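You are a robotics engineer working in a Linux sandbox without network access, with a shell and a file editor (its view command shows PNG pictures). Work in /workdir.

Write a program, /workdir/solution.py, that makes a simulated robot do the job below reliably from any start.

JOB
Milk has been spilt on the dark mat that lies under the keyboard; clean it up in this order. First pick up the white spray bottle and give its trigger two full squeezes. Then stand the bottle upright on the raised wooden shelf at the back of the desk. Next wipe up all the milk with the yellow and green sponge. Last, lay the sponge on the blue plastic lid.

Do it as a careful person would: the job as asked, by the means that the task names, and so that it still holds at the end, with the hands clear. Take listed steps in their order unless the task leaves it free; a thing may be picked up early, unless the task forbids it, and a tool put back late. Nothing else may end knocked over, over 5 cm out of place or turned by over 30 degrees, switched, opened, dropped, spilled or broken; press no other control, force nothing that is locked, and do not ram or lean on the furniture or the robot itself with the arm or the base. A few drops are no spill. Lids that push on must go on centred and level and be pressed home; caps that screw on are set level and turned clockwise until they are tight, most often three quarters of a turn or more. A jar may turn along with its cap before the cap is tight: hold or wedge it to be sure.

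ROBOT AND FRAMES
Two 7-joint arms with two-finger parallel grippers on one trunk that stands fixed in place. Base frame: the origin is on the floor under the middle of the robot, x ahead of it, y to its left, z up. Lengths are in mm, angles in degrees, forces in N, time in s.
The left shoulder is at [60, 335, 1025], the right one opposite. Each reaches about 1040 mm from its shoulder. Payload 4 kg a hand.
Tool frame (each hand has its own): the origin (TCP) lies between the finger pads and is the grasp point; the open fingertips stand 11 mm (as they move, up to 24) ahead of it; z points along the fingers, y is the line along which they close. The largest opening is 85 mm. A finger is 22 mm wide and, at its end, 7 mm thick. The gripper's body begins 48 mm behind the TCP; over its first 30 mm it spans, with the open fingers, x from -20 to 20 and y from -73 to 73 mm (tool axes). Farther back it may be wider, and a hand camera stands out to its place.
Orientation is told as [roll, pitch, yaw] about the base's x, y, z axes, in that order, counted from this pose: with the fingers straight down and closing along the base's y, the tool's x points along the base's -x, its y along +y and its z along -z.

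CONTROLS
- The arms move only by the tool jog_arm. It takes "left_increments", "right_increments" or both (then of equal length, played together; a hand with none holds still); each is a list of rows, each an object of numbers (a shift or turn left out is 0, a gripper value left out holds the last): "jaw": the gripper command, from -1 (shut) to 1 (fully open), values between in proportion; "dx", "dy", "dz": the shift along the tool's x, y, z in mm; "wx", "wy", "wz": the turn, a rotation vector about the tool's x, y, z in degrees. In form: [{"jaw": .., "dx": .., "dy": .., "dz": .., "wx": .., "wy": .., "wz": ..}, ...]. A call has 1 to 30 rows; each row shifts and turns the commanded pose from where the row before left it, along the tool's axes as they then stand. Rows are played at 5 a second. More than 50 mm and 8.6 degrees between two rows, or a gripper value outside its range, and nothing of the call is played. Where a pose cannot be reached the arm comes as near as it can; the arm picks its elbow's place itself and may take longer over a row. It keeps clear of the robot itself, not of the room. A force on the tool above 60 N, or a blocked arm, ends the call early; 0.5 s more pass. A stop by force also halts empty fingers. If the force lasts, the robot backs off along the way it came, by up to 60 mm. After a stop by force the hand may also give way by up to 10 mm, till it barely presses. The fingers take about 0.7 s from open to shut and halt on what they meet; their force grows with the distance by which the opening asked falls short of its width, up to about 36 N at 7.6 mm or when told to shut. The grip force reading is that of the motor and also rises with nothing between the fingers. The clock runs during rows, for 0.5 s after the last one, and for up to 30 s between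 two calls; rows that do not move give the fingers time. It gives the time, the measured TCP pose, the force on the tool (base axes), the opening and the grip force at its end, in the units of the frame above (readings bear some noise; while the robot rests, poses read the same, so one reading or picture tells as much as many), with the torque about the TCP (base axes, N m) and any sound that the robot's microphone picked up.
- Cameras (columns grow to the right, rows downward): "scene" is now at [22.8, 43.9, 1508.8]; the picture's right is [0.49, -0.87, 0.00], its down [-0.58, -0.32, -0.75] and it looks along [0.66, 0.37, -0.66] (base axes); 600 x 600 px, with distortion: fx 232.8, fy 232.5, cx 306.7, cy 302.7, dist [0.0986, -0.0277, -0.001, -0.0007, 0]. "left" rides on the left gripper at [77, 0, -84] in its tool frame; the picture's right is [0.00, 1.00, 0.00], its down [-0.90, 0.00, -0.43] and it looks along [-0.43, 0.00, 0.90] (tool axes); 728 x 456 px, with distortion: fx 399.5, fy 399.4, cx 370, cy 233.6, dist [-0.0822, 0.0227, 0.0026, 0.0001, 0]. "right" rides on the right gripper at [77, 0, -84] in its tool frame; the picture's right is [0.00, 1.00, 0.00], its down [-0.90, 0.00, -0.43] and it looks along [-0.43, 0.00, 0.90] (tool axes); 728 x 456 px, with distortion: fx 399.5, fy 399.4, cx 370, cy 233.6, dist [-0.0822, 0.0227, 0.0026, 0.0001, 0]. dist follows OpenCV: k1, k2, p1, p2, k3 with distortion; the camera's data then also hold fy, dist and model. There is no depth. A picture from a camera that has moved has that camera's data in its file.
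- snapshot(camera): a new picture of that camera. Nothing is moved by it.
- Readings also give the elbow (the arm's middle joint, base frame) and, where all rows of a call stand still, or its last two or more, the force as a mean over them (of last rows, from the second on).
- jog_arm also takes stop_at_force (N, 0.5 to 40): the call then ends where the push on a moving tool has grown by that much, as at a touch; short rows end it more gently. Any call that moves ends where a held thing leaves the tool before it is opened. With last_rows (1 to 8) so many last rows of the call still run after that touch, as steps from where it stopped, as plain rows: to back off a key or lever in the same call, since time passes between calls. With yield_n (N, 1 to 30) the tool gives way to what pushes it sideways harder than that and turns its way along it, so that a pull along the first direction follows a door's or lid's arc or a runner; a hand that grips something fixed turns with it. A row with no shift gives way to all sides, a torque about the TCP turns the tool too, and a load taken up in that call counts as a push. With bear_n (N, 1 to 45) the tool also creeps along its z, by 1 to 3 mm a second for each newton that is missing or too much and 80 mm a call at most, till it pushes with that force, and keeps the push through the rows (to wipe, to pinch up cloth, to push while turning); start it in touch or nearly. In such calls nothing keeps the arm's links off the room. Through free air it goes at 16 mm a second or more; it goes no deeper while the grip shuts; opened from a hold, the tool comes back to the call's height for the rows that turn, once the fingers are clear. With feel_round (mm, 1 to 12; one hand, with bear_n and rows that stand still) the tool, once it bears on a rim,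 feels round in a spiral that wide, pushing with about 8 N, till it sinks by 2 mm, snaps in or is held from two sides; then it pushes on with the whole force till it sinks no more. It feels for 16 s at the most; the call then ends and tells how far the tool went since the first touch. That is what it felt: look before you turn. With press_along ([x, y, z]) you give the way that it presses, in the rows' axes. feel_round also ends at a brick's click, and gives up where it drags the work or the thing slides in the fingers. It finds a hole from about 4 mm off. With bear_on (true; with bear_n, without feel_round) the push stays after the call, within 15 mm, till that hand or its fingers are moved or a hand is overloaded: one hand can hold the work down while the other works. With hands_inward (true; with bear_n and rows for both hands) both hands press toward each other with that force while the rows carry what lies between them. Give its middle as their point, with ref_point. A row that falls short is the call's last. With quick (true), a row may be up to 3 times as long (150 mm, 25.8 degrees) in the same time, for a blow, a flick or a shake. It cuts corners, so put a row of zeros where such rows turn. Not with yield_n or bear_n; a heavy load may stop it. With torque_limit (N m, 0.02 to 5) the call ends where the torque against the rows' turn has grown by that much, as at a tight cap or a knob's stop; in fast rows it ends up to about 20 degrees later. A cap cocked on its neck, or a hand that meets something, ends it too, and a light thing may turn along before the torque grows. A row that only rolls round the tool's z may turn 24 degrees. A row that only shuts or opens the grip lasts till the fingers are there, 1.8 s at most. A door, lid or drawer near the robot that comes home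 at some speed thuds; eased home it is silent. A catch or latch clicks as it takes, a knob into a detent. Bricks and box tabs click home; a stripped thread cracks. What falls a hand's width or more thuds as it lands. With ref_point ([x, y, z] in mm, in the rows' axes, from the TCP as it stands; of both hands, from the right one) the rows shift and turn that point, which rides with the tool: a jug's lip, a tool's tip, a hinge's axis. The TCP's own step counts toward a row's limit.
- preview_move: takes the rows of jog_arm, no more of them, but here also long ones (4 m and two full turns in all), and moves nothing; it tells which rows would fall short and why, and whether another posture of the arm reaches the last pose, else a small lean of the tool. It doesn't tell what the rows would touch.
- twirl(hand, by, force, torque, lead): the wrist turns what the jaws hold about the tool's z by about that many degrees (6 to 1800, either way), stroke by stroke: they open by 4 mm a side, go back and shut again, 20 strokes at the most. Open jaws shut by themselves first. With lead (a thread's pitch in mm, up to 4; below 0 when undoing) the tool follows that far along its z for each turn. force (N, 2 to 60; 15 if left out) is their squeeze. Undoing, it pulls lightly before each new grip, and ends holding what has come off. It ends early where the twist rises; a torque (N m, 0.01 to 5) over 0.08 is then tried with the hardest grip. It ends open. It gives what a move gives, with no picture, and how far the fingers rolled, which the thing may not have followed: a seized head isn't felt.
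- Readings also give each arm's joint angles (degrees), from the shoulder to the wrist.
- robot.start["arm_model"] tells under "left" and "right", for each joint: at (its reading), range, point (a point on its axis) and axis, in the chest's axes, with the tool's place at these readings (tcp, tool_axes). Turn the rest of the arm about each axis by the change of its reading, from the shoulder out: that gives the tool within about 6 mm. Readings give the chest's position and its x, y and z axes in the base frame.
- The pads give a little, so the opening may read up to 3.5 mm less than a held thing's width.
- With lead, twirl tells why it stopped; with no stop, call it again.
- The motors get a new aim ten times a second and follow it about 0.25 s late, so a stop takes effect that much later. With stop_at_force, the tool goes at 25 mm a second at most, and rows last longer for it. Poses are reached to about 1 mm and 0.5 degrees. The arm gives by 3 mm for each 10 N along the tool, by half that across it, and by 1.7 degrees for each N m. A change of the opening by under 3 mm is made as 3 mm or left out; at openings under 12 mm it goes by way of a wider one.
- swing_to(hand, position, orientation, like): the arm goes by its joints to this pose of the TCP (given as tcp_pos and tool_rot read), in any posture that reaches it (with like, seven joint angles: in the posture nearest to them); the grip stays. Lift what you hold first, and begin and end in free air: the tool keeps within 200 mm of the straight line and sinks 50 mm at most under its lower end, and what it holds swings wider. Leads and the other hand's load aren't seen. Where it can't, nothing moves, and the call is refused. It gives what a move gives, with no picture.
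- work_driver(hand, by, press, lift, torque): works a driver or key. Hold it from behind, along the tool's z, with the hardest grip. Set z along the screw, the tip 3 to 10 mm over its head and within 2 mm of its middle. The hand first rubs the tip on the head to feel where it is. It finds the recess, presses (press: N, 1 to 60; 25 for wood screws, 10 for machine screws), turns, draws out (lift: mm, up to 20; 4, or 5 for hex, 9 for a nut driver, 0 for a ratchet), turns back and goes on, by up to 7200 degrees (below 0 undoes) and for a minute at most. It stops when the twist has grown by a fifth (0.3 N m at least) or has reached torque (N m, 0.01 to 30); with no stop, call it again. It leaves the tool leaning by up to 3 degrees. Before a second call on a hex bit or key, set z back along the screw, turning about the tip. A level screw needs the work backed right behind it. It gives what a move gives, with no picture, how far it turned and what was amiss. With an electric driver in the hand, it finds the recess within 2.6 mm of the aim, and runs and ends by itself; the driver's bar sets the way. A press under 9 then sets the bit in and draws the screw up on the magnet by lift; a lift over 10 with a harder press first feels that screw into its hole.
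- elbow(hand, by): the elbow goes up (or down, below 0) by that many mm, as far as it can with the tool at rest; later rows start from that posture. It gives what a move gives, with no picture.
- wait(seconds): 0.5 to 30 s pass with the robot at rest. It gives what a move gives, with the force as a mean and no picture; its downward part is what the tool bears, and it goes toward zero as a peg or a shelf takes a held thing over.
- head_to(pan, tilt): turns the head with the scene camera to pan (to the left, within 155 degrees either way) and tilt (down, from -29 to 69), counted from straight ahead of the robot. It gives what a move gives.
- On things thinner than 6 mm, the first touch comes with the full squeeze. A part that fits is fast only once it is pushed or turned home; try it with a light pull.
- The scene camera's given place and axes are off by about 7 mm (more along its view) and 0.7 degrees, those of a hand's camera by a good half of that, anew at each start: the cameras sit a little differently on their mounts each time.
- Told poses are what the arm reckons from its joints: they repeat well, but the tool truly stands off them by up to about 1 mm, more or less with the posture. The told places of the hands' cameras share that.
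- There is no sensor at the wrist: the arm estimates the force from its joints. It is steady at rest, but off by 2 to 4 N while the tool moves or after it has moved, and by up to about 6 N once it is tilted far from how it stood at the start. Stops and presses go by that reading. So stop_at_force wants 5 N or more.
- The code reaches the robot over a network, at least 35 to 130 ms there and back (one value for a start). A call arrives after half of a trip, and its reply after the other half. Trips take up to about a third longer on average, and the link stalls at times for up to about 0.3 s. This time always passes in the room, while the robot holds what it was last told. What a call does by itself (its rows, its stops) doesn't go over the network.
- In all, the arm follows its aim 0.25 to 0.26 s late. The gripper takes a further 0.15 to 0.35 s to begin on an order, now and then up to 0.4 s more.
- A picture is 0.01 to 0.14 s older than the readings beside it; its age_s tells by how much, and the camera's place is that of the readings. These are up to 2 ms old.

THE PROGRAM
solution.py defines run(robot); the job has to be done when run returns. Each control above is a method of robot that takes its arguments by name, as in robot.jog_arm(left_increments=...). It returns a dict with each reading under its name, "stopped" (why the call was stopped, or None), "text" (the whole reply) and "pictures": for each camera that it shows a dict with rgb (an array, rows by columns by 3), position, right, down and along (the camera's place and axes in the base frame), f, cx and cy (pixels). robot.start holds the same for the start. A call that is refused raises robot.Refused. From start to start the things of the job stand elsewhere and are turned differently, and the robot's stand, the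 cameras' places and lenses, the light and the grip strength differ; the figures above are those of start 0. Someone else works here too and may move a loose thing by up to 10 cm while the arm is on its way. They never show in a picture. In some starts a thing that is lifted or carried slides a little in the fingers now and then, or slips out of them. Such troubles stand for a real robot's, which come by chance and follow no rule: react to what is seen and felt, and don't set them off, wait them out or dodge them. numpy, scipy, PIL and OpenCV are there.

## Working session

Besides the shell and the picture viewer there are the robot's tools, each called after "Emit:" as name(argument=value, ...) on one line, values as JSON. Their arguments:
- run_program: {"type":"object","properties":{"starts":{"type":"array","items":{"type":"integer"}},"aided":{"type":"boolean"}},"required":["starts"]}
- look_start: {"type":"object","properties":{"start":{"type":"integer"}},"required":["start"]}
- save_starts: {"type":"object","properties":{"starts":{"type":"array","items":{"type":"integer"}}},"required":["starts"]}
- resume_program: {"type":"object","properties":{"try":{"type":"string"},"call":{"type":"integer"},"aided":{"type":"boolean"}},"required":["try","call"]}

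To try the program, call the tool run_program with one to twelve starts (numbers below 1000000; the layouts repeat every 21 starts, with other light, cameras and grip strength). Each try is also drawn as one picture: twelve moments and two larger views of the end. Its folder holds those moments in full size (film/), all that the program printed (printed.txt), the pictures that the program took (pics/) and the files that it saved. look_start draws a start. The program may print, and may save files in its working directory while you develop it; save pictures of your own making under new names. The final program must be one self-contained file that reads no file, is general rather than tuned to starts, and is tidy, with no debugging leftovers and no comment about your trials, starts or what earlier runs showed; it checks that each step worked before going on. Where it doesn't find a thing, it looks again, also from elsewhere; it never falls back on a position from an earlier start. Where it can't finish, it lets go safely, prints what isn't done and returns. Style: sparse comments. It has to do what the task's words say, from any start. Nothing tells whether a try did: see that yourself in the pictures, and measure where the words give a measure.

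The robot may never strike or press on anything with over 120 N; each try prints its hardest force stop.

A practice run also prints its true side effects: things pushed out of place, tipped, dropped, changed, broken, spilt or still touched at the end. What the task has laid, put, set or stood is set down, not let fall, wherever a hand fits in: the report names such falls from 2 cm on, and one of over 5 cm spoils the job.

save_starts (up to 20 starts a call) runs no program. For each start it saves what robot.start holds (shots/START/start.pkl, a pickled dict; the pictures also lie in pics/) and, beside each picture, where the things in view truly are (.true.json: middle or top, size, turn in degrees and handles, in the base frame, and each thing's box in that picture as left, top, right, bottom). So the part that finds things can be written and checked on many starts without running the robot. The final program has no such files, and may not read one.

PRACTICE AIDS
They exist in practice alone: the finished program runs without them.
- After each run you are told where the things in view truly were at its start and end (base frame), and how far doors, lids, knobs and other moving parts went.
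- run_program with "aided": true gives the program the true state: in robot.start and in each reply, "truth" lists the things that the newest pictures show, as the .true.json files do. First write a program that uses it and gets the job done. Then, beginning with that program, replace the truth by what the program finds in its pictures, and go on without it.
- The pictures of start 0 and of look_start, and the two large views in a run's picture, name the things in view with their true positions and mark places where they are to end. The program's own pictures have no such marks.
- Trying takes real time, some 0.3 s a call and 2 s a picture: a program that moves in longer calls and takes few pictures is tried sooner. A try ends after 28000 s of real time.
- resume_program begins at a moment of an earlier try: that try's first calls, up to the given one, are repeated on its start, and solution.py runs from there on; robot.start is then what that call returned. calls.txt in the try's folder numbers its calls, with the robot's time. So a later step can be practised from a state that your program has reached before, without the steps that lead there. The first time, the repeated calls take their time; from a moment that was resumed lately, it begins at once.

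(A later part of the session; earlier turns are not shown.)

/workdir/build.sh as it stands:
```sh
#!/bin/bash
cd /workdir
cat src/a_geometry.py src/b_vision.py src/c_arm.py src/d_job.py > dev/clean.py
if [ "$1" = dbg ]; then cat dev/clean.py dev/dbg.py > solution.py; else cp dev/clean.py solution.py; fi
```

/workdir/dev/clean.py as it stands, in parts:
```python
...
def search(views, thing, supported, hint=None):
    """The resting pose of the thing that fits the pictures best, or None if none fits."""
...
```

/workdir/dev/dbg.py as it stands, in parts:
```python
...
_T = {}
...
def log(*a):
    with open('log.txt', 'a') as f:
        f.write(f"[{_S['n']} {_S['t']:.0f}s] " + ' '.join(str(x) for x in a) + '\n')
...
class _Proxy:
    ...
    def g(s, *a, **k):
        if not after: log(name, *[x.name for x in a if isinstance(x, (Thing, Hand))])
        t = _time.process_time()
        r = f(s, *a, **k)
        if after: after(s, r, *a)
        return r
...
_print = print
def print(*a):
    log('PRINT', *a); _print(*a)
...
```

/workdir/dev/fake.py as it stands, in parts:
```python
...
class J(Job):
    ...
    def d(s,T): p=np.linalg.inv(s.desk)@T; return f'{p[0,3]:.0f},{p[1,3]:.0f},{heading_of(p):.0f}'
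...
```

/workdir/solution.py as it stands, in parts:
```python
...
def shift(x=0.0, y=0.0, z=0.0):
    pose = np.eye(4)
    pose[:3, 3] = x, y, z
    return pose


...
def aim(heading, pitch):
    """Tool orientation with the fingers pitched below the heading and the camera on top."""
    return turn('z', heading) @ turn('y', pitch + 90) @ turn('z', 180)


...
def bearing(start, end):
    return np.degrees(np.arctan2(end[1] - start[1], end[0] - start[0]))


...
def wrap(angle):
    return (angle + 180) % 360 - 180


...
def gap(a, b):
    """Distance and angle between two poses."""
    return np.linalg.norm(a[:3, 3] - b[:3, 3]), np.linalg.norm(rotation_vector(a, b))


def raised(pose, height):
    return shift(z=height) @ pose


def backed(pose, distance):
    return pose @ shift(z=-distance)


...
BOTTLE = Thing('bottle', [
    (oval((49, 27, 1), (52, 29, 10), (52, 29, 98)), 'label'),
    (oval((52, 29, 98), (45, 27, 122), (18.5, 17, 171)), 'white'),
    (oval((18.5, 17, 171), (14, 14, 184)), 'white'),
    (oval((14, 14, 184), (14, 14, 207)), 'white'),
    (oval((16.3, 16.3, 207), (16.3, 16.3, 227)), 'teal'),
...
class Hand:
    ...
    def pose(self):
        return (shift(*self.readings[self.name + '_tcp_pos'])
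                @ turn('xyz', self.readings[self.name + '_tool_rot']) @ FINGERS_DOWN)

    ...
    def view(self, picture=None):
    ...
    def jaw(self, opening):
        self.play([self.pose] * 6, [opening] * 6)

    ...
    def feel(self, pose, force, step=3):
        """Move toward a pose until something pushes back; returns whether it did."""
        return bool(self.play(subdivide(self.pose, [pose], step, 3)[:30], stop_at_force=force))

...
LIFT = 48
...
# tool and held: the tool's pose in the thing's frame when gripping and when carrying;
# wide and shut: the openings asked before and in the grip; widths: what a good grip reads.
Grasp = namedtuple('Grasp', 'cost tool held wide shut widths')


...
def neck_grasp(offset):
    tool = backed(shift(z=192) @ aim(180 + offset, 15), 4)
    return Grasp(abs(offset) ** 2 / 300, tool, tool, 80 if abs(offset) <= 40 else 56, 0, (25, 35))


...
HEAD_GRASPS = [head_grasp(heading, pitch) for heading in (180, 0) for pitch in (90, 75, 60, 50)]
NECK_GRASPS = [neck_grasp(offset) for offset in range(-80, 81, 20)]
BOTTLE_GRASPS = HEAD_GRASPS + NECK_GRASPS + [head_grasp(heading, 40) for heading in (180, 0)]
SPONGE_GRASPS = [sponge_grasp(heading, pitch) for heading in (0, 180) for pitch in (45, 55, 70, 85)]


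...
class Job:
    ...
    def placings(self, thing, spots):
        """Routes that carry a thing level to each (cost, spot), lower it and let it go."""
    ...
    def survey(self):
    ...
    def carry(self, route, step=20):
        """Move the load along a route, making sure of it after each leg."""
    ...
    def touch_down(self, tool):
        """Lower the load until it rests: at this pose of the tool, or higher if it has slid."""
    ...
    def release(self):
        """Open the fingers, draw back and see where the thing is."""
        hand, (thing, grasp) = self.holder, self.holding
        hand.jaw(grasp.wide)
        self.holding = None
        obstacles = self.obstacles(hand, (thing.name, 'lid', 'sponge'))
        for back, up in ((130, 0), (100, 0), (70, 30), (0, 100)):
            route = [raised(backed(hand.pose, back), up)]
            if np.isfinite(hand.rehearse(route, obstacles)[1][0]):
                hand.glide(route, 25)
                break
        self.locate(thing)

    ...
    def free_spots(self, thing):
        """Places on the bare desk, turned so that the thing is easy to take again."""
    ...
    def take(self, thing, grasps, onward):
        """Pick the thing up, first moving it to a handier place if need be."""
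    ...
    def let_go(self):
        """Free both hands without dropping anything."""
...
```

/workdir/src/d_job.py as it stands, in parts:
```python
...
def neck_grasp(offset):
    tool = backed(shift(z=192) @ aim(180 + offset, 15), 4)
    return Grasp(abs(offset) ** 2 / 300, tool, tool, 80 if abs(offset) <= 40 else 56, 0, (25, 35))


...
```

View /workdir/pics/m.png

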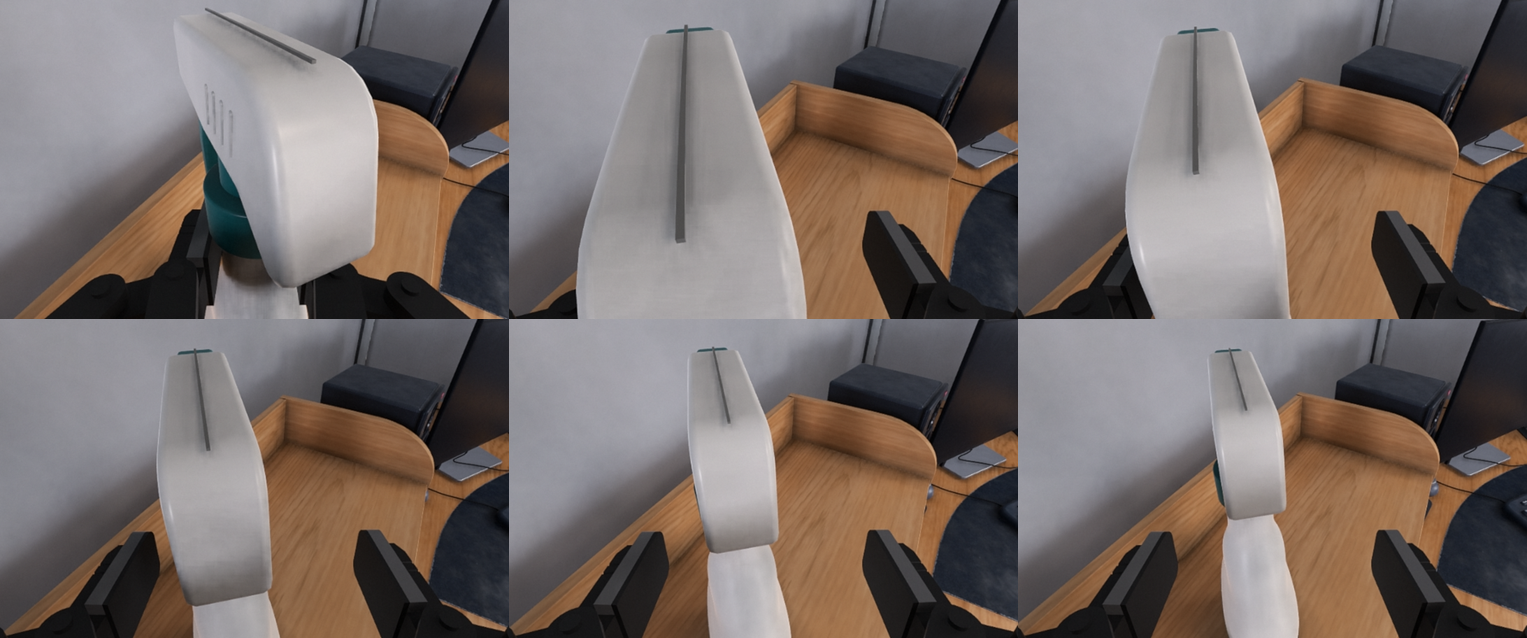

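```bash
cd /workdir; python3 - <<'EOF'
import glob,re
out=[]
for f in sorted(glob.glob('runs/0*/log.txt')):
    if int(f[5:8])<9: continue
    L=open(f).read().split('\n')
    for i,l in enumerate(L):
        if l.endswith('release') and i>0:
            m=re.search(r'\[\s*([-\d.]+)\s+([-\d.]+)\s+([-\d.]+)\s*\] F.*w ([\d.]+) g ([\d.]+)',L[i-1])
            if m and float(m[3])>1090: out.append((round(float(m[3])-1108,1),float(m[4]),float(m[5]),f.split('/')[1]))
print(len(out)); print(sorted(round(o[0]) for o in out)); print([o for o in out if o[0]>2.5])
EOF
cat dev/mkfault.py | head -70; cp src/d_job.py dev/d_before_neck.py
for p in 0 5; do sed "s/aim(180 + offset, 15)/aim(180 + offset, $p)/" dev/d_before_neck.py > src/d_job.py; ./build.sh; echo pitch $p; python3 dev/fake.py "[(i,0) for i in range(21)]" | cut -c1-200; done; cp dev/d_before_neck.py src/d_job.py; ./build.sh
```

```text
52
[-1, -1, -1, 0, 0, 0, 0, 0, 0, 0, 0, 0, 0, 0, 0, 0, 0, 0, 0, 0, 1, 1, 1, 1, 1, 1, 1, 1, 1, 1, 2, 3, 3, 3, 4, 4, 4, 4, 4, 4, 4, 5, 6, 6, 6, 7, 7, 8, 8, 8, 10, 22]
[(3.9, 29.5, 27.8, '012_start14'), (3.3, 29.5, 24.8, '012_start60'), (6.1, 29.6, 41.5, '012_start92'), (8.4, 29.9, 30.9, '013_start20'), (8.4, 30.0, 36.6, '013_start212'), (22.4, 32.9, 39.8, '013_start215'), (3.5, 29.9, 25.8, '013_start225'), (2.6, 30.0, 42.0, '013_start229'), (6.6, 29.5, 41.9, '014_start217'), (4.3, 29.6, 35.4, '016_start1000'), (4.3, 29.6, 43.2, '016_start1002'), (5.0, 29.5, 39.1, '016_start1008'), (6.4, 29.6, 31.5, '017_start31'), (2.8, 29.7, 24.0, '020_start2019'), (4.0, 29.5, 38.1, '020_start2020'), (6.3, 29.6, 42.2, '020_start229'), (3.7, 29.6, 31.8, '020_start31'), (8.0, 29.6, 32.7, '026_start3002'), (9.6, 30.0, 39.8, '026_start3005'), (4.3, 29.6, 26.4, '026_start3013'), (7.3, 29.5, 39.7, '027_start3005')]
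import pickle,sys
T=eval(sys.argv[1])
keys={tuple(pickle.load(open(f'/workdir/shots/{i}/start.pkl','rb'))['left_tcp_pos']):f for i,f in T.items()}
keys={tuple(round(float(x)) for x in k):f for k,f in keys.items()}
open('/workdir/solution.py','a').write(f'\n_FAULTS={keys!r}\n'+open('/workdir/dev/fault.py').read())
pitch 0
(0, 0) 4s n84 b(0,60) ST[-50,-240,65 miss -20] >-80,-260,40 bN(-160,-0) >385,-110,100 s(0,55) rub-140,-542,-79 >0,-35,20
(1, 0) 5s n84 b(180,75) ST[10,-240,73 miss 0] >10,-260,80 bN(-160,-0) >410,-110,120 s(0,55) rub-140,-542,-79 >0,-70,-140
(2, 0) 4s n82 b(180,75) ST[10,-290,69 miss 0] >10,-305,80 bN(-160,-0) >410,-110,140 s(180,70) rub-145,-501,-83 >-0,-70,-80
(3, 0) 5s n99 b(0,50) ST[-50,-20,87 miss 0] >10,-215,20 bN(-100,-0) >410,-110,60 s(180,55) rub-140,-534,-84 >0,-35,20
(4, 0) 5s n90 b(180,75) ST[-50,-240,85 miss 0] >-80,-260,80 bN(160,-0) >410,-110,140 s(180,55) rub-140,-536,-83 >-0,-35,80
(5, 0) 6s n88 b(180,75) ST[10,-90,79 miss 0] >10,-260,100 bN(180,-0) >410,-110,140 s(0,70) rub-149,-512,-104 >0,-70,-100
(6, 0) 6s n101 b(180,60) ST[-50,-20,87 miss 0] >55,-260,120 bN(180,-0) >410,-110,140 s(0,45) rub-149,-512,-104 >-70,-0,-60
(7, 0) 5s n92 b(0,75) ST[-50,-240,65 miss -20] >-35,-260,40 bN(-160,-0) >385,-110,100 s(0,55) rub-140,-489,-94 >0,-70,-140
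(8, 0) 5s n88 b(0,75) ST[10,-240,53 miss -20] >-35,-215,20 bN(-140,-0) >410,-110,80 s(0,55) rub-140,-534,-84 >0,-35,20
(9, 0) 5s n84 b(0,75) ST[10,-240,53 miss -20] >-35,-260,20 bN(-140,-0) >410,-110,80 s(0,55) rub-140,-534,-84 >0,-35,20
(10, 0) 6s n82 b(180,60) ST[-50,-240,85 miss 0] >-80,-260,100 bN(140,-0) >385,-110,180 s(180,70) rub-143,-499,-85 >0,-70,-80
(11, 0) 4s n74 b(180,90) ST[10,-240,73 miss 0] >-35,-260,80 bN(160,-0) >410,-110,160 s(180,70) rub-148,-506,-78 >0,-70,-80
(12, 0) 5s n95 b(0,90) ST[-50,-290,84 miss 0] >-125,-260,80 bN(180,-0) >410,-110,140 s(180,70) rub-153,-518,-68 >-0,-35,20
(13, 0) 5s n103 nopick bN(-120,-0) >145,-305,80 b(180,60) ST[10,-290,69 miss 0] >-35,-350,80 bN(160,-0) >410,-110,140 s(180,55) rub-140,-536,-83 >-0,-35,20
(14, 0) 4s n89 b(0,50) ST[-50,-20,67 miss -20] >-35,-215,20 bN(-140,-0) >410,-110,80 s(180,55) rub-140,-534,-84 >0,-35,20
(15, 0) 4s n90 b(180,90) ST[-50,-240,85 miss 0] >-125,-260,80 bN(-100,-0) >410,-110,100 s(180,55) rub-144,-500,-84 >0,-35,20
(16, 0) 5s n87 b(0,75) ST[-50,-240,65 miss -20] >-35,-260,60 bN(180,-0) >385,-110,120 s(180,70) rub-140,-544,-78 >0,-70,-80
(17, 0) 4s n96 b(0,60) ST[-50,-240,65 miss -20] >10,-260,40 bN(-120,-0) >410,-110,80 s(180,70) rub-135,-560,-68 >-0,-35,20
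(18, 0) 5s n88 b(0,75) ST[-50,-240,65 miss -20] >-35,-215,20 bN(-140,-0) >385,-110,80 s(180,55) rub-140,-542,-79 >0,-35,20
(19, 0) 4s n85 b(180,90) ST[-170,-290,114 miss 0] >-170,-305,100 bN(120,-0) >385,-110,180 s(0,55) rub-140,-491,-93 >0,-70,-140
(20, 0) 5s n86 b(180,75) ST[10,-90,79 miss 0] >10,-260,100 bN(180,-0) >410,-110,160 s(0,55) rub-120,-457,-119 >-35,-70,-80
pitch 5
(0, 0) 5s n84 b(0,60) ST[-50,-240,65 miss -20] >-80,-260,40 bN(-160,5) >385,-110,100 s(0,55) rub-140,-542,-79 >0,-35,20
(1, 0) 5s n78 b(180,75) ST[10,-240,73 miss 0] >10,-260,80 bN(180,5) >360,-110,120 s(0,55) rub-140,-489,-94 >0,-70,-140
(2, 0) 5s n74 b(180,75) ST[10,-290,69 miss 0] >10,-305,80 bN(180,5) >410,-110,140 s(180,70) rub-145,-501,-83 >-0,-70,-80
(3, 0) 5s n95 b(0,50) ST[-50,-20,87 miss 0] >10,-215,20 bN(-120,5) >410,-110,60 s(180,55) rub-140,-534,-84 >0,-35,20
(4, 0) 5s n90 b(180,75) ST[-50,-240,85 miss 0] >-80,-260,80 bN(160,5) >410,-110,140 s(180,55) rub-140,-536,-83 >-0,-35,80
(5, 0) 6s n88 b(180,75) ST[10,-90,79 miss 0] >10,-260,100 bN(180,5) >410,-110,140 s(0,70) rub-149,-512,-104 >0,-70,-100
(6, 0) 7s n92 b(180,60) ST[-50,-20,87 miss 0] >55,-260,120 bN(160,5) >410,-110,160 s(0,45) rub-120,-457,-119 >-70,-0,-60
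(7, 0) 5s n92 b(0,75) ST[-50,-240,65 miss -20] >-35,-260,40 bN(-160,5) >385,-110,100 s(0,55) rub-140,-489,-94 >0,-70,-140
(8, 0) 5s n87 b(0,75) ST[10,-240,53 miss -20] >-35,-215,20 bN(-140,5) >410,-110,80 s(0,55) rub-140,-534,-84 >0,-35,20
(9, 0) 5s n83 b(0,75) ST[10,-240,53 miss -20] >-35,-260,20 bN(-140,5) >410,-110,80 s(0,55) rub-140,-534,-84 >0,-35,20
(10, 0) 6s n82 b(180,60) ST[-50,-240,85 miss 0] >-80,-260,100 bN(160,5) >385,-110,160 s(180,70) rub-143,-499,-85 >0,-70,-80
(11, 0) 5s n74 b(180,90) ST[10,-240,73 miss 0] >-35,-260,80 bN(160,5) >385,-110,160 s(180,70) rub-148,-506,-78 >0,-70,-80
(12, 0) 5s n95 b(0,90) ST[-50,-290,84 miss 0] >-125,-260,80 bN(160,5) >410,-110,140 s(180,70) rub-153,-518,-68 >-0,-35,20
(13, 0) 5s n95 nopick bN(-120,5) >145,-350,80 b(180,50) ST[10,-290,69 miss 0] >-35,-350,80 bN(160,5) >385,-110,140 s(180,70) rub-153,-517,-68 >-0,-35,20 JOGFAIL
(14, 0) 4s n89 b(0,50) ST[-50,-20,67 miss -20] >-35,-215,20 bN(-140,5) >410,-110,80 s(180,55) rub-140,-534,-84 >0,-35,20
(15, 0) 5s n91 b(180,90) ST[-50,-240,85 miss 0] >-125,-260,80 bN(160,5) >410,-110,140 s(180,55) rub-144,-500,-84 >0,-35,20
(16, 0) 5s n87 b(0,75) ST[-50,-240,65 miss -20] >-35,-260,60 bN(180,5) >385,-110,120 s(180,70) rub-140,-544,-78 >0,-70,-80
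(17, 0) 4s n91 b(0,60) ST[-50,-240,65 miss -20] >10,-260,40 bN(-140,5) >410,-110,80 s(180,70) rub-135,-560,-68 >-0,-35,20
(18, 0) 5s n85 b(0,75) ST[-50,-240,65 miss -20] >-35,-215,20 bN(-140,5) >360,-110,80 s(180,55) rub-140,-542,-79 >0,-35,20
(19, 0) 4s n79 b(180,90) ST[-170,-290,114 miss 0] >-170,-305,100 bN(140,5) >385,-110,180 s(0,55) rub-140,-491,-93 >0,-70,-140
(20, 0) 5s n86 b(180,75) ST[10,-90,79 miss 0] >10,-260,100 bN(180,5) >410,-110,160 s(0,55) rub-120,-457,-119 >-35,-70,-80<string>:687: UserWarning: Gimbal lock detected. Setting third angle to zero since it is not possible to uniquely determine all angles.
<string>:687: UserWarning: Gimbal lock detected. Setting third angle to zero since it is not possible to uniquely determine all angles.
```

```bash
cd /workdir; ./build.sh dbg; cat > dev/neckexp.py <<'EOF'


def _neck(offset, pitch, z):
    tool = backed(shift(z=z) @ aim(180 + offset, pitch), 4)
    return Grasp(0, tool, tool, 80 if abs(offset) <= 40 else 56, 0, (25, 35))
def _tilt(job):
    job.holder.view(); t = _T['spray bottle']
    return t.get('tilt', 0)
def run(robot):
    global NECK_GRASPS
    job = Job(_Proxy(robot))
    try:
        job.survey()
        for offsets in ((-20, 0, 20), (-60, -40, 40, 60)):
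            for pitch, z in VARIANTS:
                NECK_GRASPS = [_neck(o, pitch, z) for o in offsets]
                try:
                    job.take(BOTTLE, NECK_GRASPS, job.placings(BOTTLE, job.free_spots(BOTTLE)))
                    hand = job.holder; g = job.holding[1]
                    w1, t1 = hand.width, _tilt(job)
                    here = hand.pose
                    job.carry([raised(here, 150), here])
                    t2 = _tilt(job)
                    low = raised(here, -LIFT)
                    job.touch_down(low)
                    h, t3, w3, gf = hand.pose[2, 3] - low[2, 3], _tilt(job), hand.width, hand.grip
                    job.where['bottle'] = low @ np.linalg.inv(g.held); before = job.where['bottle']
                    job.release()
                    _print(f"p{pitch} z{z} off{wrap(bearing((0,0), g.tool[:2,2])-180):.0f} w{w1}->{w3} g{gf} tilt {t1},{t2},{t3} high {h:.1f} moved {gap(before, job.where['bottle'])[0]:.0f}")
                except Trouble as e:
                    _print('trouble', pitch, z, e); job.let_go()
    except Exception:
        _print(_tb.format_exc()[-500:])
EOF
(echo; echo "VARIANTS=[(15,192),(5,192),(5,195),(2,194)]"; cat dev/neckexp.py) >> solution.py
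```

```text
(no output)
```

Emit:
run_program(starts=[3005,3002,3013], aided=true)

```text
start 3005: the program ran to its end; ended at 905 s after 580 calls; force stops 0; side effects: spray tipped; spray on the floor; spray was dropped, not set down; sponge was laid on the spill, not wiped over it; picture: runs/029_start3005/film.png
truly, at the start (base frame, mm): spray bottle middle [658.0, 218.0, 840.0], turned 97.0 degrees; spray bottle trigger middle [662.0, 182.0, 930.0], turned to -0.0 degrees (shut 0.0, open 20.0); sponge middle [537.0, 89.0, 721.0]; box lid middle [474.0, 446.0, 717.0], turned 45.0 degrees
truly, at the end (base frame, mm): spray bottle middle [-33.0, 852.0, 27.0], turned 170.0 degrees; sponge middle [537.0, 89.0, 721.0]; box lid middle [474.0, 445.0, 717.0], turned 45.0 degrees
truly, parts that move: spray bottle trigger turns from 0 (shut) to 20 (open) degrees: -0 at the start, -0 to -0 on the way, -0 at the end; control key slides from 0 (shut) to 4 (open) mm: -0 at the start, -0 to -0 on the way, -0 at the end; shift key slides from 0 (shut) to 4 (open) mm: -0 at the start, -0 to -0 on the way, -0 at the end; function key slides from 0 (shut) to 4 (open) mm: -0 at the start, -0 to -0 on the way, -0 at the end; caps lock key slides from 0 (shut) to 4 (open) mm: -0 at the start, -0 to -0 on the way, -0 at the end; tab key slides from 0 (shut) to 4 (open) mm: -0 at the start, -0 to -0 on the way, -0 at the end; letter z key slides from 0 (shut) to 4 (open) mm: -0 at the start, -0 to -0 on the way, -0 at the end; alt key slides from 0 (shut) to 4 (open) mm: -0 at the start, -0 to -0 on the way, -0 at the end
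p15 z192 off20 w30.0->29.5 g39.7 tilt 0,4,3 high 5.4 moved 11
p5 z192 off20 w30.0->30.0 g39.7 tilt 0,0,0 high -0.2 moved 2
p5 z195 off20 w29.3->29.3 g39.9 tilt 5,4,4 high 4.7 moved 38
trouble 2 194 the bottle is not seen standing anywhere
trouble 15 192 the bottle is not seen standing anywhere
trouble 5 192 the bottle is not seen standing anywhere
trouble 5 195 the bottle is not seen standing anywhere
trouble 2 194 the bottle is not seen standing anywhere

start 3002: the program ran to its end; ended at 289 s after 206 calls; force stops 0; side effects: sponge was laid on the spill, not wiped over it; picture: runs/029_start3002/film.png
truly, at the start (base frame, mm): spray bottle middle [341.0, -770.0, 840.0], turned 165.0 degrees; spray bottle trigger middle [376.0, -779.0, 930.0], turned to -0.0 degrees (shut 0.0, open 20.0); desk shelf top [686.0, -884.0, 915.0], turned -135.0 degrees; sponge middle [145.0, -552.0, 721.0]; box lid middle [481.0, -509.0, 717.0], turned -45.0 degrees
truly, at the end (base frame, mm): spray bottle middle [335.0, -760.0, 840.0], turned 162.0 degrees; spray bottle trigger middle [370.0, -771.0, 930.0], turned to -0.0 degrees (shut 0.0, open 20.0); desk shelf top [686.0, -884.0, 915.0], turned -135.0 degrees; sponge middle [145.0, -552.0, 721.0]; box lid middle [481.0, -509.0, 717.0], turned -45.0 degrees; loudspeaker volume knob middle [331.0, -1097.0, 825.0], turned to 0.0 degrees (shut 0.0, open 270.0); control key middle [-23.0, -923.0, 726.0], slid to -0.0 (shut 0.0, open 4.0); shift key middle [-29.0, -943.0, 727.0], slid to -0.0 (shut 0.0, open 4.0); caps lock key middle [-22.0, -961.0, 728.0], slid to -0.0 (shut 0.0, open 4.0); tab key middle [-18.0, -980.0, 729.0], slid to -0.0 (shut 0.0, open 4.0); function key middle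 [-49.0, -925.0, 726.0], slid to -0.0 (shut 0.0, open 4.0); tick key middle [-12.0, -998.0, 730.0], slid to -0.0 (shut 0.0, open 4.0); letter a key middle [-48.0, -963.0, 728.0], slid to -0.0 (shut 0.0, open 4.0); escape key middle [-10.0, -1020.0, 731.0], slid to -0.0 (shut 0.0, open 4.0); letter z key middle [-59.0, -945.0, 727.0], slid to -0.0 (shut 0.0, open 4.0); letter q key middle [-42.0, -982.0, 729.0], slid to -0.0 (shut 0.0, open 4.0)
truly, parts that move: spray bottle trigger turns from 0 (shut) to 20 (open) degrees: -0 at the start, -0 to -0 on the way, -0 at the end; loudspeaker volume knob turns from 0 (shut) to 270 (open) degrees: 0 at the start, 0 to 0 on the way, 0 at the end; control key slides from 0 (shut) to 4 (open) mm: -0 at the start, -0 to -0 on the way, -0 at the end; shift key slides from 0 (shut) to 4 (open) mm: -0 at the start, -0 to -0 on the way, -0 at the end; caps lock key slides from 0 (shut) to 4 (open) mm: -0 at the start, -0 to -0 on the way, -0 at the end; function key slides from 0 (shut) to 4 (open) mm: -0 at the start, -0 to -0 on the way, -0 at the end; tab key slides from 0 (shut) to 4 (open) mm: -0 at the start, -0 to -0 on the way, -0 at the end; tick key slides from 0 (shut) to 4 (open) mm: -0 at the start, -0 to -0 on the way, -0 at the end
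p15 z192 off20 w30.0->30.0 g33.1 tilt 0,0,0 high 1.7 moved 1
p5 z192 off20 w30.0->29.6 g33.2 tilt 1,0,0 high 4.3 moved 2
p5 z195 off20 w29.6->29.6 g32.6 tilt 0,0,1 high 2.5 moved 7
p2 z194 off20 w29.6->29.6 g33.1 tilt 0,0,0 high 1.2 moved 2
p15 z192 off40 w30.0->30.0 g33.0 tilt 0,0,0 high 1.7 moved 2
p5 z192 off40 w30.0->29.6 g33.1 tilt 1,1,1 high 4.1 moved 1
p5 z195 off40 w29.6->29.6 g33.1 tilt 0,0,0 high 1.1 moved 2
p2 z194 off40 w29.6->29.3 g32.6 tilt 1,0,1 high 3.2 moved 2

start 3013: the program ran to its end; ended at 308 s after 210 calls; force stops 0; side effects: sponge was laid on the spill, not wiped over it; picture: runs/029_start3013/film.png
truly, at the start (base frame, mm): spray bottle middle [769.0, 514.0, 840.0], turned -166.0 degrees; spray bottle trigger middle [804.0, 523.0, 930.0], turned to -0.0 degrees (shut 0.0, open 20.0); desk shelf top [813.0, 828.0, 915.0], turned -45.0 degrees; sponge middle [706.0, 372.0, 721.0]; box lid middle [438.0, 622.0, 717.0], turned 45.0 degrees
truly, at the end (base frame, mm): spray bottle middle [745.0, 470.0, 840.0], turned 95.0 degrees; spray bottle trigger middle [748.0, 434.0, 930.0], turned to -0.0 degrees (shut 0.0, open 20.0); desk shelf top [813.0, 828.0, 915.0], turned -45.0 degrees; sponge middle [699.0, 381.0, 752.0]; box lid middle [438.0, 622.0, 717.0], turned 45.0 degrees; loudspeaker volume knob middle [1026.0, 473.0, 825.0], turned to 0.0 degrees (shut 0.0, open 270.0)
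truly, parts that move: spray bottle trigger turns from 0 (shut) to 20 (open) degrees: -0 at the start, -0 to -0 on the way, -0 at the end; loudspeaker volume knob turns from 0 (shut) to 270 (open) degrees: 0 at the start, 0 to 0 on the way, 0 at the end; control key slides from 0 (shut) to 4 (open) mm: -0 at the start, -0 to -0 on the way, -0 at the end; shift key slides from 0 (shut) to 4 (open) mm: -0 at the start, -0 to -0 on the way, -0 at the end; caps lock key slides from 0 (shut) to 4 (open) mm: -0 at the start, -0 to -0 on the way, -0 at the end; function key slides from 0 (shut) to 4 (open) mm: -0 at the start, -0 to -0 on the way, -0 at the end; tab key slides from 0 (shut) to 4 (open) mm: -0 at the start, -0 to -0 on the way, -0 at the end; tick key slides from 0 (shut) to 4 (open) mm: -0 at the start, -0 to -0 on the way, -0 at the end
p15 z192 off20 w30.0->29.6 g26.8 tilt 1,2,2 high 4.7 moved 7
p5 z192 off20 w30.0->29.6 g27.1 tilt 1,1,1 high 4.3 moved 61
p5 z195 off20 w29.6->29.6 g27.1 tilt 1,0,1 high 0.8 moved 1
p2 z194 off20 w29.6->29.6 g26.8 tilt 1,1,1 high 1.2 moved 2
p15 z192 off40 w30.0->30.0 g26.9 tilt 0,0,0 high 1.0 moved 3
p5 z192 off40 w30.0->30.0 g26.6 tilt 0,1,0 high 1.6 moved 8
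p5 z195 off40 w29.2->29.2 g26.7 tilt 5,5,5 high 4.2 moved 34
p2 z194 off40 w29.6->29.6 g27.1 tilt 0,0,1 high 2.0 moved 4
```

```bash
cd /workdir; for r in 3005 3013; do echo == $r; grep -v "snap\|swing" runs/029_start$r/log.txt | awk -F'[][ ]' '$2<=125' | grep -A11 "jaw0" | cut -c1-150 | sed 's/|q.*//; s/STOP.*/STOP/' | grep -v "touch_down\|release$" ; done | head -130
```

```text
== 3005
[17 32s]    jog_a l 6  jaw0 [656.5 220.5 897.9] F [-0.3  3.7  1.5] w 30.0 g 40.1   
[18 34s]    jog_a l 5   [655.9 220.3 945.3] F [-0.1  1.5 -8.3] w 30.0 g 39.7   
[21 37s]    jog_a l 8   [ 655.9  220.9 1095.6] F [-0.2  1.7 -7.4] w 30.0 g 39.3   
[22 39s]    jog_a l 8   [655.8 221.  943.9] F [-1.3  1.5 -7.8] w 29.5 g 39.9   
[25 45s]    jog_a l 24 {'stop_at_force': 5}  [655.9 220.5 902.6] F [-0.4  2.  -3.9] w 29.5 g 39.8 STOP
[26 46s]    jog_a l 8 {'stop_at_force': 5}  [656.  220.9 902.5] F [-1.1  1.8 -3.3] w 29.5 g 39.9 STOP
[29 50s]    jog_a l 6  jaw80 [656.1 220.6 902.6] F [-0.8  1.   0.5] w 80.4 g 0.0   
[30 52s]    jog_a l 6   [597.7 331.9 937.3] F [-1.4  1.6  0.2] w 80.4 g 0.0   
[32 52s] spot bottle [651.2 226.6 704.1] h97 up0 err [ 1.5 -4.3 -0.9] 0.3
[32 52s] pick bottle
--
[45 73s]    jog_a l 6  jaw0 [648.4 231.4 896.6] F [-0.1  2.5  0.9] w 30.0 g 39.8   
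[46 75s]    jog_a l 5   [648.2 231.4 945.2] F [-0.1  2.  -8.9] w 30.0 g 39.7   
[49 78s]    jog_a l 8   [ 648.5  231.8 1095.6] F [-0.6  0.6 -8.8] w 30.0 g 39.9   
[50 80s]    jog_a l 8   [647.1 230.8 945.2] F [-1.8  1.6 -6.1] w 30.0 g 40.0   
[53 86s]    jog_a l 25 {'stop_at_force': 5}  [648.9 231.9 896.8] F [-0.7  1.8 -2.7] w 30.0 g 40.0 STOP
[56 90s]    jog_a l 6  jaw80 [648.1 231.9 896.8] F [-0.8  2.2  0.9] w 79.9 g 0.1   
[57 92s]    jog_a l 6   [587.8 347.5 908.7] F [-1.3  1.6  1.1] w 79.9 g 0.1   
[59 93s] spot bottle [651.2 229.9 705. ] h99 up0 err [ 0.6 -1.   0. ] 1.5
[59 93s] pick bottle
[60 94s]    jog_a l 1   [587.9 347.2 911.4] F [-0.3  0.4  0.4] w 79.9 g 0.1   
--
[69 105s]    jog_a l 6  jaw0 [649.6 231.4 900.4] F [0.3 1.8 0.6] w 29.5 g 40.0   
[70 106s]    jog_a l 4   [649.7 230.4 947.5] F [ 0.3  2.5 -7.8] w 29.3 g 39.7   
[73 110s]    jog_a l 8   [ 650.1  230.7 1097.8] F [-0.8  1.8 -8.1] w 29.3 g 39.8   
[74 112s]    jog_a l 8   [649.6 229.5 947.5] F [-1.7  2.3 -6.9] w 29.3 g 40.1   
[77 118s]    jog_a l 24 {'stop_at_force': 5}  [649.1 229.9 904.3] F [-0.8  2.2 -3.3] w 29.3 g 40.3 STOP
[78 119s]    jog_a l 7 {'stop_at_force': 5}  [649.2 229.9 904.3] F [-0.8  2.1 -3.2] w 29.3 g 40.1 STOP
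[81 122s]    jog_a l 6  jaw80 [649.2 230.6 904.2] F [-1.   1.7 -0.2] w 80.4 g 1.1   
[82 124s]    jog_a l 6   [589.2 346.1 915.5] F [-1.5  2.1  0.3] w 80.4 g 0.1   
[84 125s] spot bottle [674.9 257.4 705. ] h86 up0 err [-3.5 -1.6  0. ] 2.9
[84 125s] pick bottle
--
[95 140s]    jog_a l 6  jaw0 [676.1 259.9 898.8] F [0.9 3.1 0.5] w 30.0 g 40.1   
[96 142s]    jog_a l 4   [676.9 258.3 945.7] F [ 0.7  0.9 -7.9] w 30.0 g 39.3   
[96 142s] place
[97 143s]    jog_a l 4   [724.9 203.8 945.8] F [-0.8  2.  -6.9] w 30.0 g 39.3   
[98 148s]    jog_a l 24 {'stop_at_force': 5}  [726.3 202.8 902.4] F [-2.1  3.2 -3.5] w 29.5 g 39.8 STOP
[99 149s]    jog_a l 7 {'stop_at_force': 5}  [725.6 203.8 902.3] F [ 0.1  1.7 -2.5] w 29.5 g 40.0 STOP
[100 152s]    jog_a l 6  jaw80 [725.4 204.  902.6] F [-0.8  1.   0.9] w 79.9 g 0.0   
[101 153s]    jog_a l 6   [653.3 305.7 935.9] F [-1.   1.2  0.4] w 79.9 g 0.0   
[103 154s] spot bottle [717.3 206.6 705. ] h109 up0 err [ 1.2 -2.2  0. ] 1.0
[103 154s] pick bottle
--
[113 167s]    jog_a l 6  jaw0 [712.8 212.1 899.1] F [0.7 2.1 1.4] w 30.0 g 39.8   
[114 169s]    jog_a l 5   [713.9 211.4 947. ] F [ 0.4  2.3 -7.7] w 30.0 g 39.5   
[117 172s]    jog_a l 8   [ 713.8  212.5 1095.5] F [-1.1  2.4 -7.3] w 29.5 g 39.3   
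[118 174s]    jog_a l 8   [713.6 210.4 948.2] F [-0.7  0.6 -6.4] w 29.5 g 40.1   
[121 180s]    jog_a l 25 {'stop_at_force': 5}  [712.7 211.1 902.9] F [ 0.5  3.3 -4.4] w 29.5 g 39.6 STOP
[122 182s]    jog_a l 7 {'stop_at_force': 5}  [713.6 210.9 902.7] F [-0.6  2.7 -2.8] w 29.5 g 40.2 STOP
[125 186s]    jog_a l 6  jaw80 [713.2 210.2 901.6] F [-0.5  1.1 -5.1] w 80.8 g 0.1   
== 3013
[19 34s]    jog_a l 6  jaw0 [764.9 511.1 899.3] F [-1.1  2.9  2.1] w 30.0 g 27.4   
[20 36s]    jog_a l 4   [764.8 510.8 945.1] F [ 0.5  2.7 -6.6] w 30.0 g 27.2   
[23 39s]    jog_a l 8   [ 765.2  510.5 1095. ] F [-0.3  3.4 -6.6] w 30.0 g 27.1   
[24 41s]    jog_a l 8   [765.4 511.4 945.5] F [ 0.4  1.9 -5.6] w 29.6 g 27.3   
[27 48s]    jog_a l 25 {'stop_at_force': 5}  [764.5 511.1 901.8] F [-0.5  2.4 -1.1] w 29.6 g 26.6 STOP
[28 49s]    jog_a l 7 {'stop_at_force': 5}  [764.3 511.  901.7] F [-0.9  2.3  0.4] w 29.6 g 27.0 STOP
[31 52s]    jog_a l 6  jaw80 [765.  511.4 901.4] F [0.7 3.7 2.2] w 80.3 g 0.0   
[32 54s]    jog_a l 6   [660.3 440.8 935.3] F [0.4 2.9 1.3] w 80.3 g 0.0   
[34 55s] spot bottle [764.2 507.5 705. ] h-167 up0 err [3.1 0.2 0. ] 0.1
[34 55s] pick bottle
--
[44 69s]    jog_a l 6  jaw0 [759.8 503.8 897.2] F [-0.1  3.3  2.5] w 30.0 g 26.5   
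[45 70s]    jog_a l 5   [759.4 504.1 944.8] F [ 0.4  2.4 -6.7] w 30.0 g 27.3   
[48 74s]    jog_a l 8   [ 759.6  504.2 1095.3] F [ 0.6  0.9 -6.3] w 30.0 g 27.0   
[49 76s]    jog_a l 8   [759.5 503.7 944.4] F [-0.7  2.4 -7. ] w 29.6 g 27.3   
[52 82s]    jog_a l 24 {'stop_at_force': 5}  [760.3 504.1 901.3] F [ 0.9  2.9 -1.7] w 29.6 g 27.1 STOP
[53 84s]    jog_a l 7 {'stop_at_force': 5}  [759.7 504.  901.2] F [1.1 3.  0. ] w 29.6 g 27.2 STOP
[56 87s]    jog_a l 6  jaw80 [759.3 504.1 900.2] F [-0.1  2.5 -2.8] w 79.6 g 0.1   
[57 89s]    jog_a l 6   [651.3 432.8 913.8] F [0.4 3.9 1. ] w 80.0 g 0.1   
[59 90s] spot bottle [739.6 450.2 705. ] h102 up0 err [ 4.7 -0.6  0. ] -10.0
[59 90s] pick bottle
--
[74 117s]    jog_a l 6  jaw0 [734.5 449.6 900.4] F [1.7 2.5 1.3] w 29.6 g 26.1   
[75 119s]    jog_a l 4   [734.6 448.9 947.6] F [ 1.9  0.7 -6.5] w 29.6 g 26.9   
[78 122s]    jog_a l 8   [ 735.5  448.7 1098. ] F [ 1.4  0.6 -7.8] w 29.6 g 27.0   
[79 124s]    jog_a l 8   [735.3 449.2 948. ] F [ 0.7  1.  -6.4] w 29.6 g 26.9   
[82 130s]    jog_a l 25 {'stop_at_force': 5}  [735.1 448.8 900.3] F [ 2.3  0.5 -3.4] w 29.6 g 27.0 STOP
[85 134s]    jog_a l 6  jaw80 [735.2 448.7 900.7] F [1.5 0.8 0. ] w 80.0 g 0.1   
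[86 136s]    jog_a l 6   [649.3 547.1 910.6] F [1.  0.4 1.8] w 80.0 g 0.0   
[88 137s] spot bottle [738.4 445.  705. ] h111 up0 err [ 0.5 -4.8  0. ] -1.0
[88 137s] pick bottle
[90 140s]    jog_a l 3   [650.  546.  902.9] F [1.4 1.  1.6] w 80.0 g 0.0   
--
[99 152s]    jog_a l 6  jaw0 [735.8 448.1 899.9] F [1.8 3.  1.9] w 29.6 g 26.4   
[100 154s]    jog_a l 4   [735.3 447.8 946.7] F [ 2.3  1.4 -7.7] w 29.6 g 26.8   
[103 157s]    jog_a l 8   [ 735.8  448.6 1094.9] F [ 1.6  0.2 -8.2] w 29.6 g 26.0   
[104 159s]    jog_a l 8   [735.6 446.9 948.5] F [ 1.4  1.2 -7. ] w 29.6 g 27.0   
[107 166s]    jog_a l 25 {'stop_at_force': 5}  [736.1 447.1 899.9] F [ 1.8  0.3 -3.2] w 29.6 g 27.1 STOP
[110 169s]    jog_a l 6  jaw80 [735.2 447.3 899.8] F [1.  0.3 1.3] w 80.3 g 0.0   
[111 171s]    jog_a l 6   [651.8 546.5 903.8] F [1.2 0.9 0.9] w 80.3 g 0.0   
[113 172s] spot bottle [738.9 442.8 705. ] h111 up0 err [ 1.  -5.9  0. ] -1.0
[113 172s] pick bottle
[114 174s]    jog_a l 4   [625.  505.4 931.3] F [1.7 1.6 1.9] w 80.3 g 0.1   
--
[123 186s]    jog_a l 6  jaw0 [735.4 449.1 898.3] F [1.7 2.7 1.4] w 30.0 g 26.7   
[124 188s]    jog_a l 4   [734.7 446.5 945. ] F [ 2.2  0.7 -6.8] w 30.0 g 26.8   
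```

```bash
cd /workdir; python3 - <<'EOF'
from dev.ed import *
sub(D, '''# wide and shut: the openings asked before and in the grip; widths: what a good grip reads.
Grasp = namedtuple('Grasp', 'cost tool held wide shut widths')
''', '''# wide and shut: the openings asked before and in the grip; widths: what a good grip reads;
# sink: how far the loosened hand goes down before it opens.
Grasp = namedtuple('Grasp', 'cost tool held wide shut widths sink', defaults=[0])
''')
sub(D, '''    tool = backed(shift(z=192) @ aim(180 + offset, 15), 4)
    return Grasp(abs(offset) ** 2 / 300, tool, tool, 80 if abs(offset) <= 40 else 56, 0, (25, 35))
''', '''    tool = backed(shift(z=193) @ aim(180 + offset, 3), 4)
    return Grasp(abs(offset) ** 2 / 300, tool, tool, 80 if abs(offset) <= 40 else 56, 0, (25, 35), 11)
''')
sub(D, '''        hand, (thing, grasp) = self.holder, self.holding
        hand.jaw(grasp.wide)
        self.holding = None
''', '''        hand, (thing, grasp) = self.holder, self.holding
        if grasp.sink and 20 < hand.width < 40:
            # The bottle's collar may lie on the fingers, which would drag it aside as they open.
            hand.jaw(hand.width + 12)
            hand.feel(raised(hand.pose, -grasp.sink), 10)
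        hand.jaw(grasp.wide)
        self.holding = None
''')
s=open('dev/neckexp.py').read()
s=s.replace("(25, 35))","(25, 35), 11)").replace("global NECK_GRASPS","global NECK_GRASPS, BOTTLE_GRASPS").replace("                try:\n                    job.take","                BOTTLE_GRASPS = HEAD_GRASPS + NECK_GRASPS\n                try:\n                    job.take")
s=s.replace("job.carry([raised(here, 150), here])","job.carry([raised(here, 150), here, raised(here, 100), here])")
s=s.replace("_print('trouble', pitch, z, e); job.let_go()","_print('trouble', pitch, z, e); return")
open('dev/neckexp.py','w').write(s)
EOF
./build.sh dbg; (echo; echo "VARIANTS=[(3,193),(3,193),(5,195),(15,192),(3,193),(2,195)]"; cat dev/neckexp.py) >> solution.py
```

```text
(no output)
```

Emit:
run_program(starts=[3005,3013,3008], aided=true)

```text
start 3005: the program ran to its end; ended at 531 s after 371 calls; force stops 0; side effects: sponge was laid on the spill, not wiped over it; picture: runs/030_start3005/film.png
truly, at the start (base frame, mm): spray bottle middle [658.0, 218.0, 840.0], turned 97.0 degrees; spray bottle trigger middle [662.0, 182.0, 930.0], turned to -0.0 degrees (shut 0.0, open 20.0); sponge middle [537.0, 89.0, 721.0]; box lid middle [474.0, 446.0, 717.0], turned 45.0 degrees
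truly, at the end (base frame, mm): spray bottle middle [712.0, 189.0, 840.0], turned 127.0 degrees; spray bottle trigger middle [734.0, 160.0, 930.0], turned to -0.0 degrees (shut 0.0, open 20.0); desk shelf top [848.0, 651.0, 915.0], turned -45.0 degrees; sponge middle [537.0, 89.0, 721.0]; box lid middle [474.0, 446.0, 717.0], turned 45.0 degrees; control key middle [888.0, -58.0, 726.0], slid to -0.0 (shut 0.0, open 4.0); function key middle [890.0, -84.0, 726.0], slid to -0.0 (shut 0.0, open 4.0); shift key middle [907.0, -64.0, 727.0], slid to -0.0 (shut 0.0, open 4.0); caps lock key middle [926.0, -57.0, 728.0], slid to -0.0 (shut 0.0, open 4.0); alt key middle [892.0, -108.0, 726.0], slid to -0.0 (shut 0.0, open 4.0)
truly, parts that move: spray bottle trigger turns from 0 (shut) to 20 (open) degrees: -0 at the start, -0 to -0 on the way, -0 at the end; control key slides from 0 (shut) to 4 (open) mm: -0 at the start, -0 to -0 on the way, -0 at the end; shift key slides from 0 (shut) to 4 (open) mm: -0 at the start, -0 to -0 on the way, -0 at the end; function key slides from 0 (shut) to 4 (open) mm: -0 at the start, -0 to -0 on the way, -0 at the end; caps lock key slides from 0 (shut) to 4 (open) mm: -0 at the start, -0 to -0 on the way, -0 at the end; tab key slides from 0 (shut) to 4 (open) mm: -0 at the start, -0 to -0 on the way, -0 at the end; letter z key slides from 0 (shut) to 4 (open) mm: -0 at the start, -0 to -0 on the way, -0 at the end; alt key slides from 0 (shut) to 4 (open) mm: -0 at the start, -0 to -0 on the way, -0 at the end
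p3 z193 off20 w30.0->30.0 g39.9 tilt 0,0,0 high 0.4 moved 2
p3 z193 off20 w30.0->29.5 g39.6 tilt 1,0,0 high 2.6 moved 3
p5 z195 off20 w29.3->29.3 g39.6 tilt 5,5,5 high 4.4 moved 22
p15 z192 off0 w30.4->29.5 g39.8 tilt 0,4,3 high 5.9 moved 14
p3 z193 off-20 w29.5->29.3 g39.7 tilt 3,3,3 high 7.2 moved 10
p2 z195 off-20 w29.5->29.5 g39.4 tilt 1,0,0 high 1.6 moved 2
p3 z193 off60 w30.0->30.0 g40.7 tilt 0,0,0 high 1.4 moved 2
p3 z193 off60 w30.0->29.3 g40.0 tilt 0,3,3 high 5.9 moved 10
p5 z195 off60 w29.5->29.3 g39.6 tilt 1,3,3 high 3.3 moved 10
p15 z192 off60 w30.0->30.0 g40.0 tilt 0,0,0 high 1.0 moved 1
p3 z193 off60 w30.0->29.5 g40.2 tilt 0,0,0 high 0.8 moved 1
p2 z195 off60 w29.3->29.5 g39.5 tilt 2,2,2 high 3.3 moved 2

start 3013: the program ran to its end; ended at 539 s after 356 calls; force stops 0; side effects: sponge was laid on the spill, not wiped over it; picture: runs/030_start3013/film.png
truly, at the start (base frame, mm): spray bottle middle [769.0, 514.0, 840.0], turned -166.0 degrees; spray bottle trigger middle [804.0, 523.0, 930.0], turned to -0.0 degrees (shut 0.0, open 20.0); desk shelf top [813.0, 828.0, 915.0], turned -45.0 degrees; sponge middle [706.0, 372.0, 721.0]; box lid middle [438.0, 622.0, 717.0], turned 45.0 degrees
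truly, at the end (base frame, mm): spray bottle middle [728.0, 512.0, 840.0], turned -146.0 degrees; spray bottle trigger middle [759.0, 533.0, 930.0], turned to -0.0 degrees (shut 0.0, open 20.0); desk shelf top [813.0, 828.0, 915.0], turned -45.0 degrees; sponge middle [706.0, 372.0, 721.0]; box lid middle [438.0, 622.0, 717.0], turned 45.0 degrees; loudspeaker volume knob middle [1026.0, 473.0, 825.0], turned to 0.0 degrees (shut 0.0, open 270.0)
truly, parts that move: spray bottle trigger turns from 0 (shut) to 20 (open) degrees: -0 at the start, -0 to -0 on the way, -0 at the end; control key slides from 0 (shut) to 4 (open) mm: -0 at the start, -0 to -0 on the way, -0 at the end; loudspeaker volume knob turns from 0 (shut) to 270 (open) degrees: 0 at the start, 0 to 0 on the way, 0 at the end; volume control dial turns from 0 (shut) to 240 (open) degrees: 120 at the start, 120 to 120 on the way, 120 at the end; caps lock key slides from 0 (shut) to 4 (open) mm: -0 at the start, -0 to -0 on the way, -0 at the end; shift key slides from 0 (shut) to 4 (open) mm: -0 at the start, -0 to -0 on the way, -0 at the end; tab key slides from 0 (shut) to 4 (open) mm: -0 at the start, -0 to -0 on the way, -0 at the end; tick key slides from 0 (shut) to 4 (open) mm: -0 at the start, -0 to -0 on the way, -0 at the end
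p3 z193 off-20 w30.0->30.0 g27.0 tilt 1,1,1 high 2.6 moved 2
p3 z193 off-20 w29.6->29.2 g26.9 tilt 3,3,3 high 6.9 moved 11
p5 z195 off-20 w29.6->29.2 g27.2 tilt 1,5,4 high 5.3 moved 11
p15 z192 off-20 w30.0->30.0 g26.6 tilt 1,1,1 high 2.2 moved 2
p3 z193 off-20 w29.2->29.2 g26.8 tilt 1,3,3 high 7.2 moved 8
p2 z195 off-20 w29.6->29.6 g26.5 tilt 1,1,1 high 1.3 moved 2
p3 z193 off-40 w30.0->29.2 g26.8 tilt 0,3,2 high 6.2 moved 3
p3 z193 off-40 w29.2->29.2 g26.7 tilt 1,1,1 high 3.7 moved 2
p5 z195 off-60 w29.6->29.2 g27.1 tilt 0,5,5 high 3.7 moved 7
p15 z192 off-60 w30.0->30.0 g26.8 tilt 1,0,1 high 1.9 moved 2
p3 z193 off-40 w30.0->30.0 g27.1 tilt 1,0,1 high 0.7 moved 2
p2 z195 off-40 w29.6->29.2 g26.5 tilt 1,0,0 high 2.6 moved 8

start 3008: the program ran to its end; ended at 513 s after 355 calls; force stops 0; side effects: sponge was laid on the spill, not wiped over it; picture: runs/030_start3008/film.png
truly, at the start (base frame, mm): spray bottle middle [358.0, -789.0, 840.0], turned 99.0 degrees; spray bottle trigger middle [364.0, -825.0, 930.0], turned to -0.0 degrees (shut 0.0, open 20.0); desk shelf top [686.0, -884.0, 915.0], turned -135.0 degrees; sponge middle [226.0, -561.0, 721.0]; box lid middle [481.0, -509.0, 717.0], turned -45.0 degrees
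truly, at the end (base frame, mm): spray bottle middle [395.0, -751.0, 840.0], turned 88.0 degrees; spray bottle trigger middle [394.0, -787.0, 930.0], turned to -0.0 degrees (shut 0.0, open 20.0); desk shelf top [686.0, -884.0, 915.0], turned -135.0 degrees; sponge middle [226.0, -561.0, 721.0]; box lid middle [481.0, -509.0, 717.0], turned -45.0 degrees
truly, parts that move: spray bottle trigger turns from 0 (shut) to 20 (open) degrees: -0 at the start, -0 to -0 on the way, -0 at the end; loudspeaker volume knob turns from 0 (shut) to 270 (open) degrees: 0 at the start, 0 to 0 on the way, 0 at the end; control key slides from 0 (shut) to 4 (open) mm: -0 at the start, -0 to -0 on the way, -0 at the end; shift key slides from 0 (shut) to 4 (open) mm: -0 at the start, -0 to -0 on the way, -0 at the end
p3 z193 off-20 w29.9->29.9 g44.7 tilt 0,0,0 high 1.0 moved 4
p3 z193 off-20 w29.2->29.2 g44.9 tilt 2,3,3 high 7.3 moved 15
p5 z195 off0 w29.5->29.2 g44.5 tilt 1,2,1 high 2.8 moved 9
p15 z192 off0 w31.0->29.9 g44.8 tilt 1,4,3 high 8.7 moved 7
p3 z193 off0 w29.9->29.9 g44.6 tilt 1,1,1 high 1.5 moved 2
p2 z195 off0 w29.5->29.5 g44.9 tilt 1,1,0 high -0.1 moved 0
p3 z193 off-40 w29.2->29.5 g44.2 tilt 3,3,3 high 6.6 moved 1
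p3 z193 off-40 w29.9->29.2 g45.3 tilt 0,3,3 high 5.2 moved 8
p5 z195 off-40 w29.5->29.2 g45.0 tilt 0,4,4 high 5.0 moved 11
p15 z192 off-40 w30.2->30.2 g44.7 tilt 1,1,0 high -0.3 moved 2
p3 z193 off-40 w29.9->29.2 g45.5 tilt 0,2,2 high 6.5 moved 5
p2 z195 off-40 w29.5->29.5 g44.6 tilt 0,0,0 high -0.3 moved 3
```

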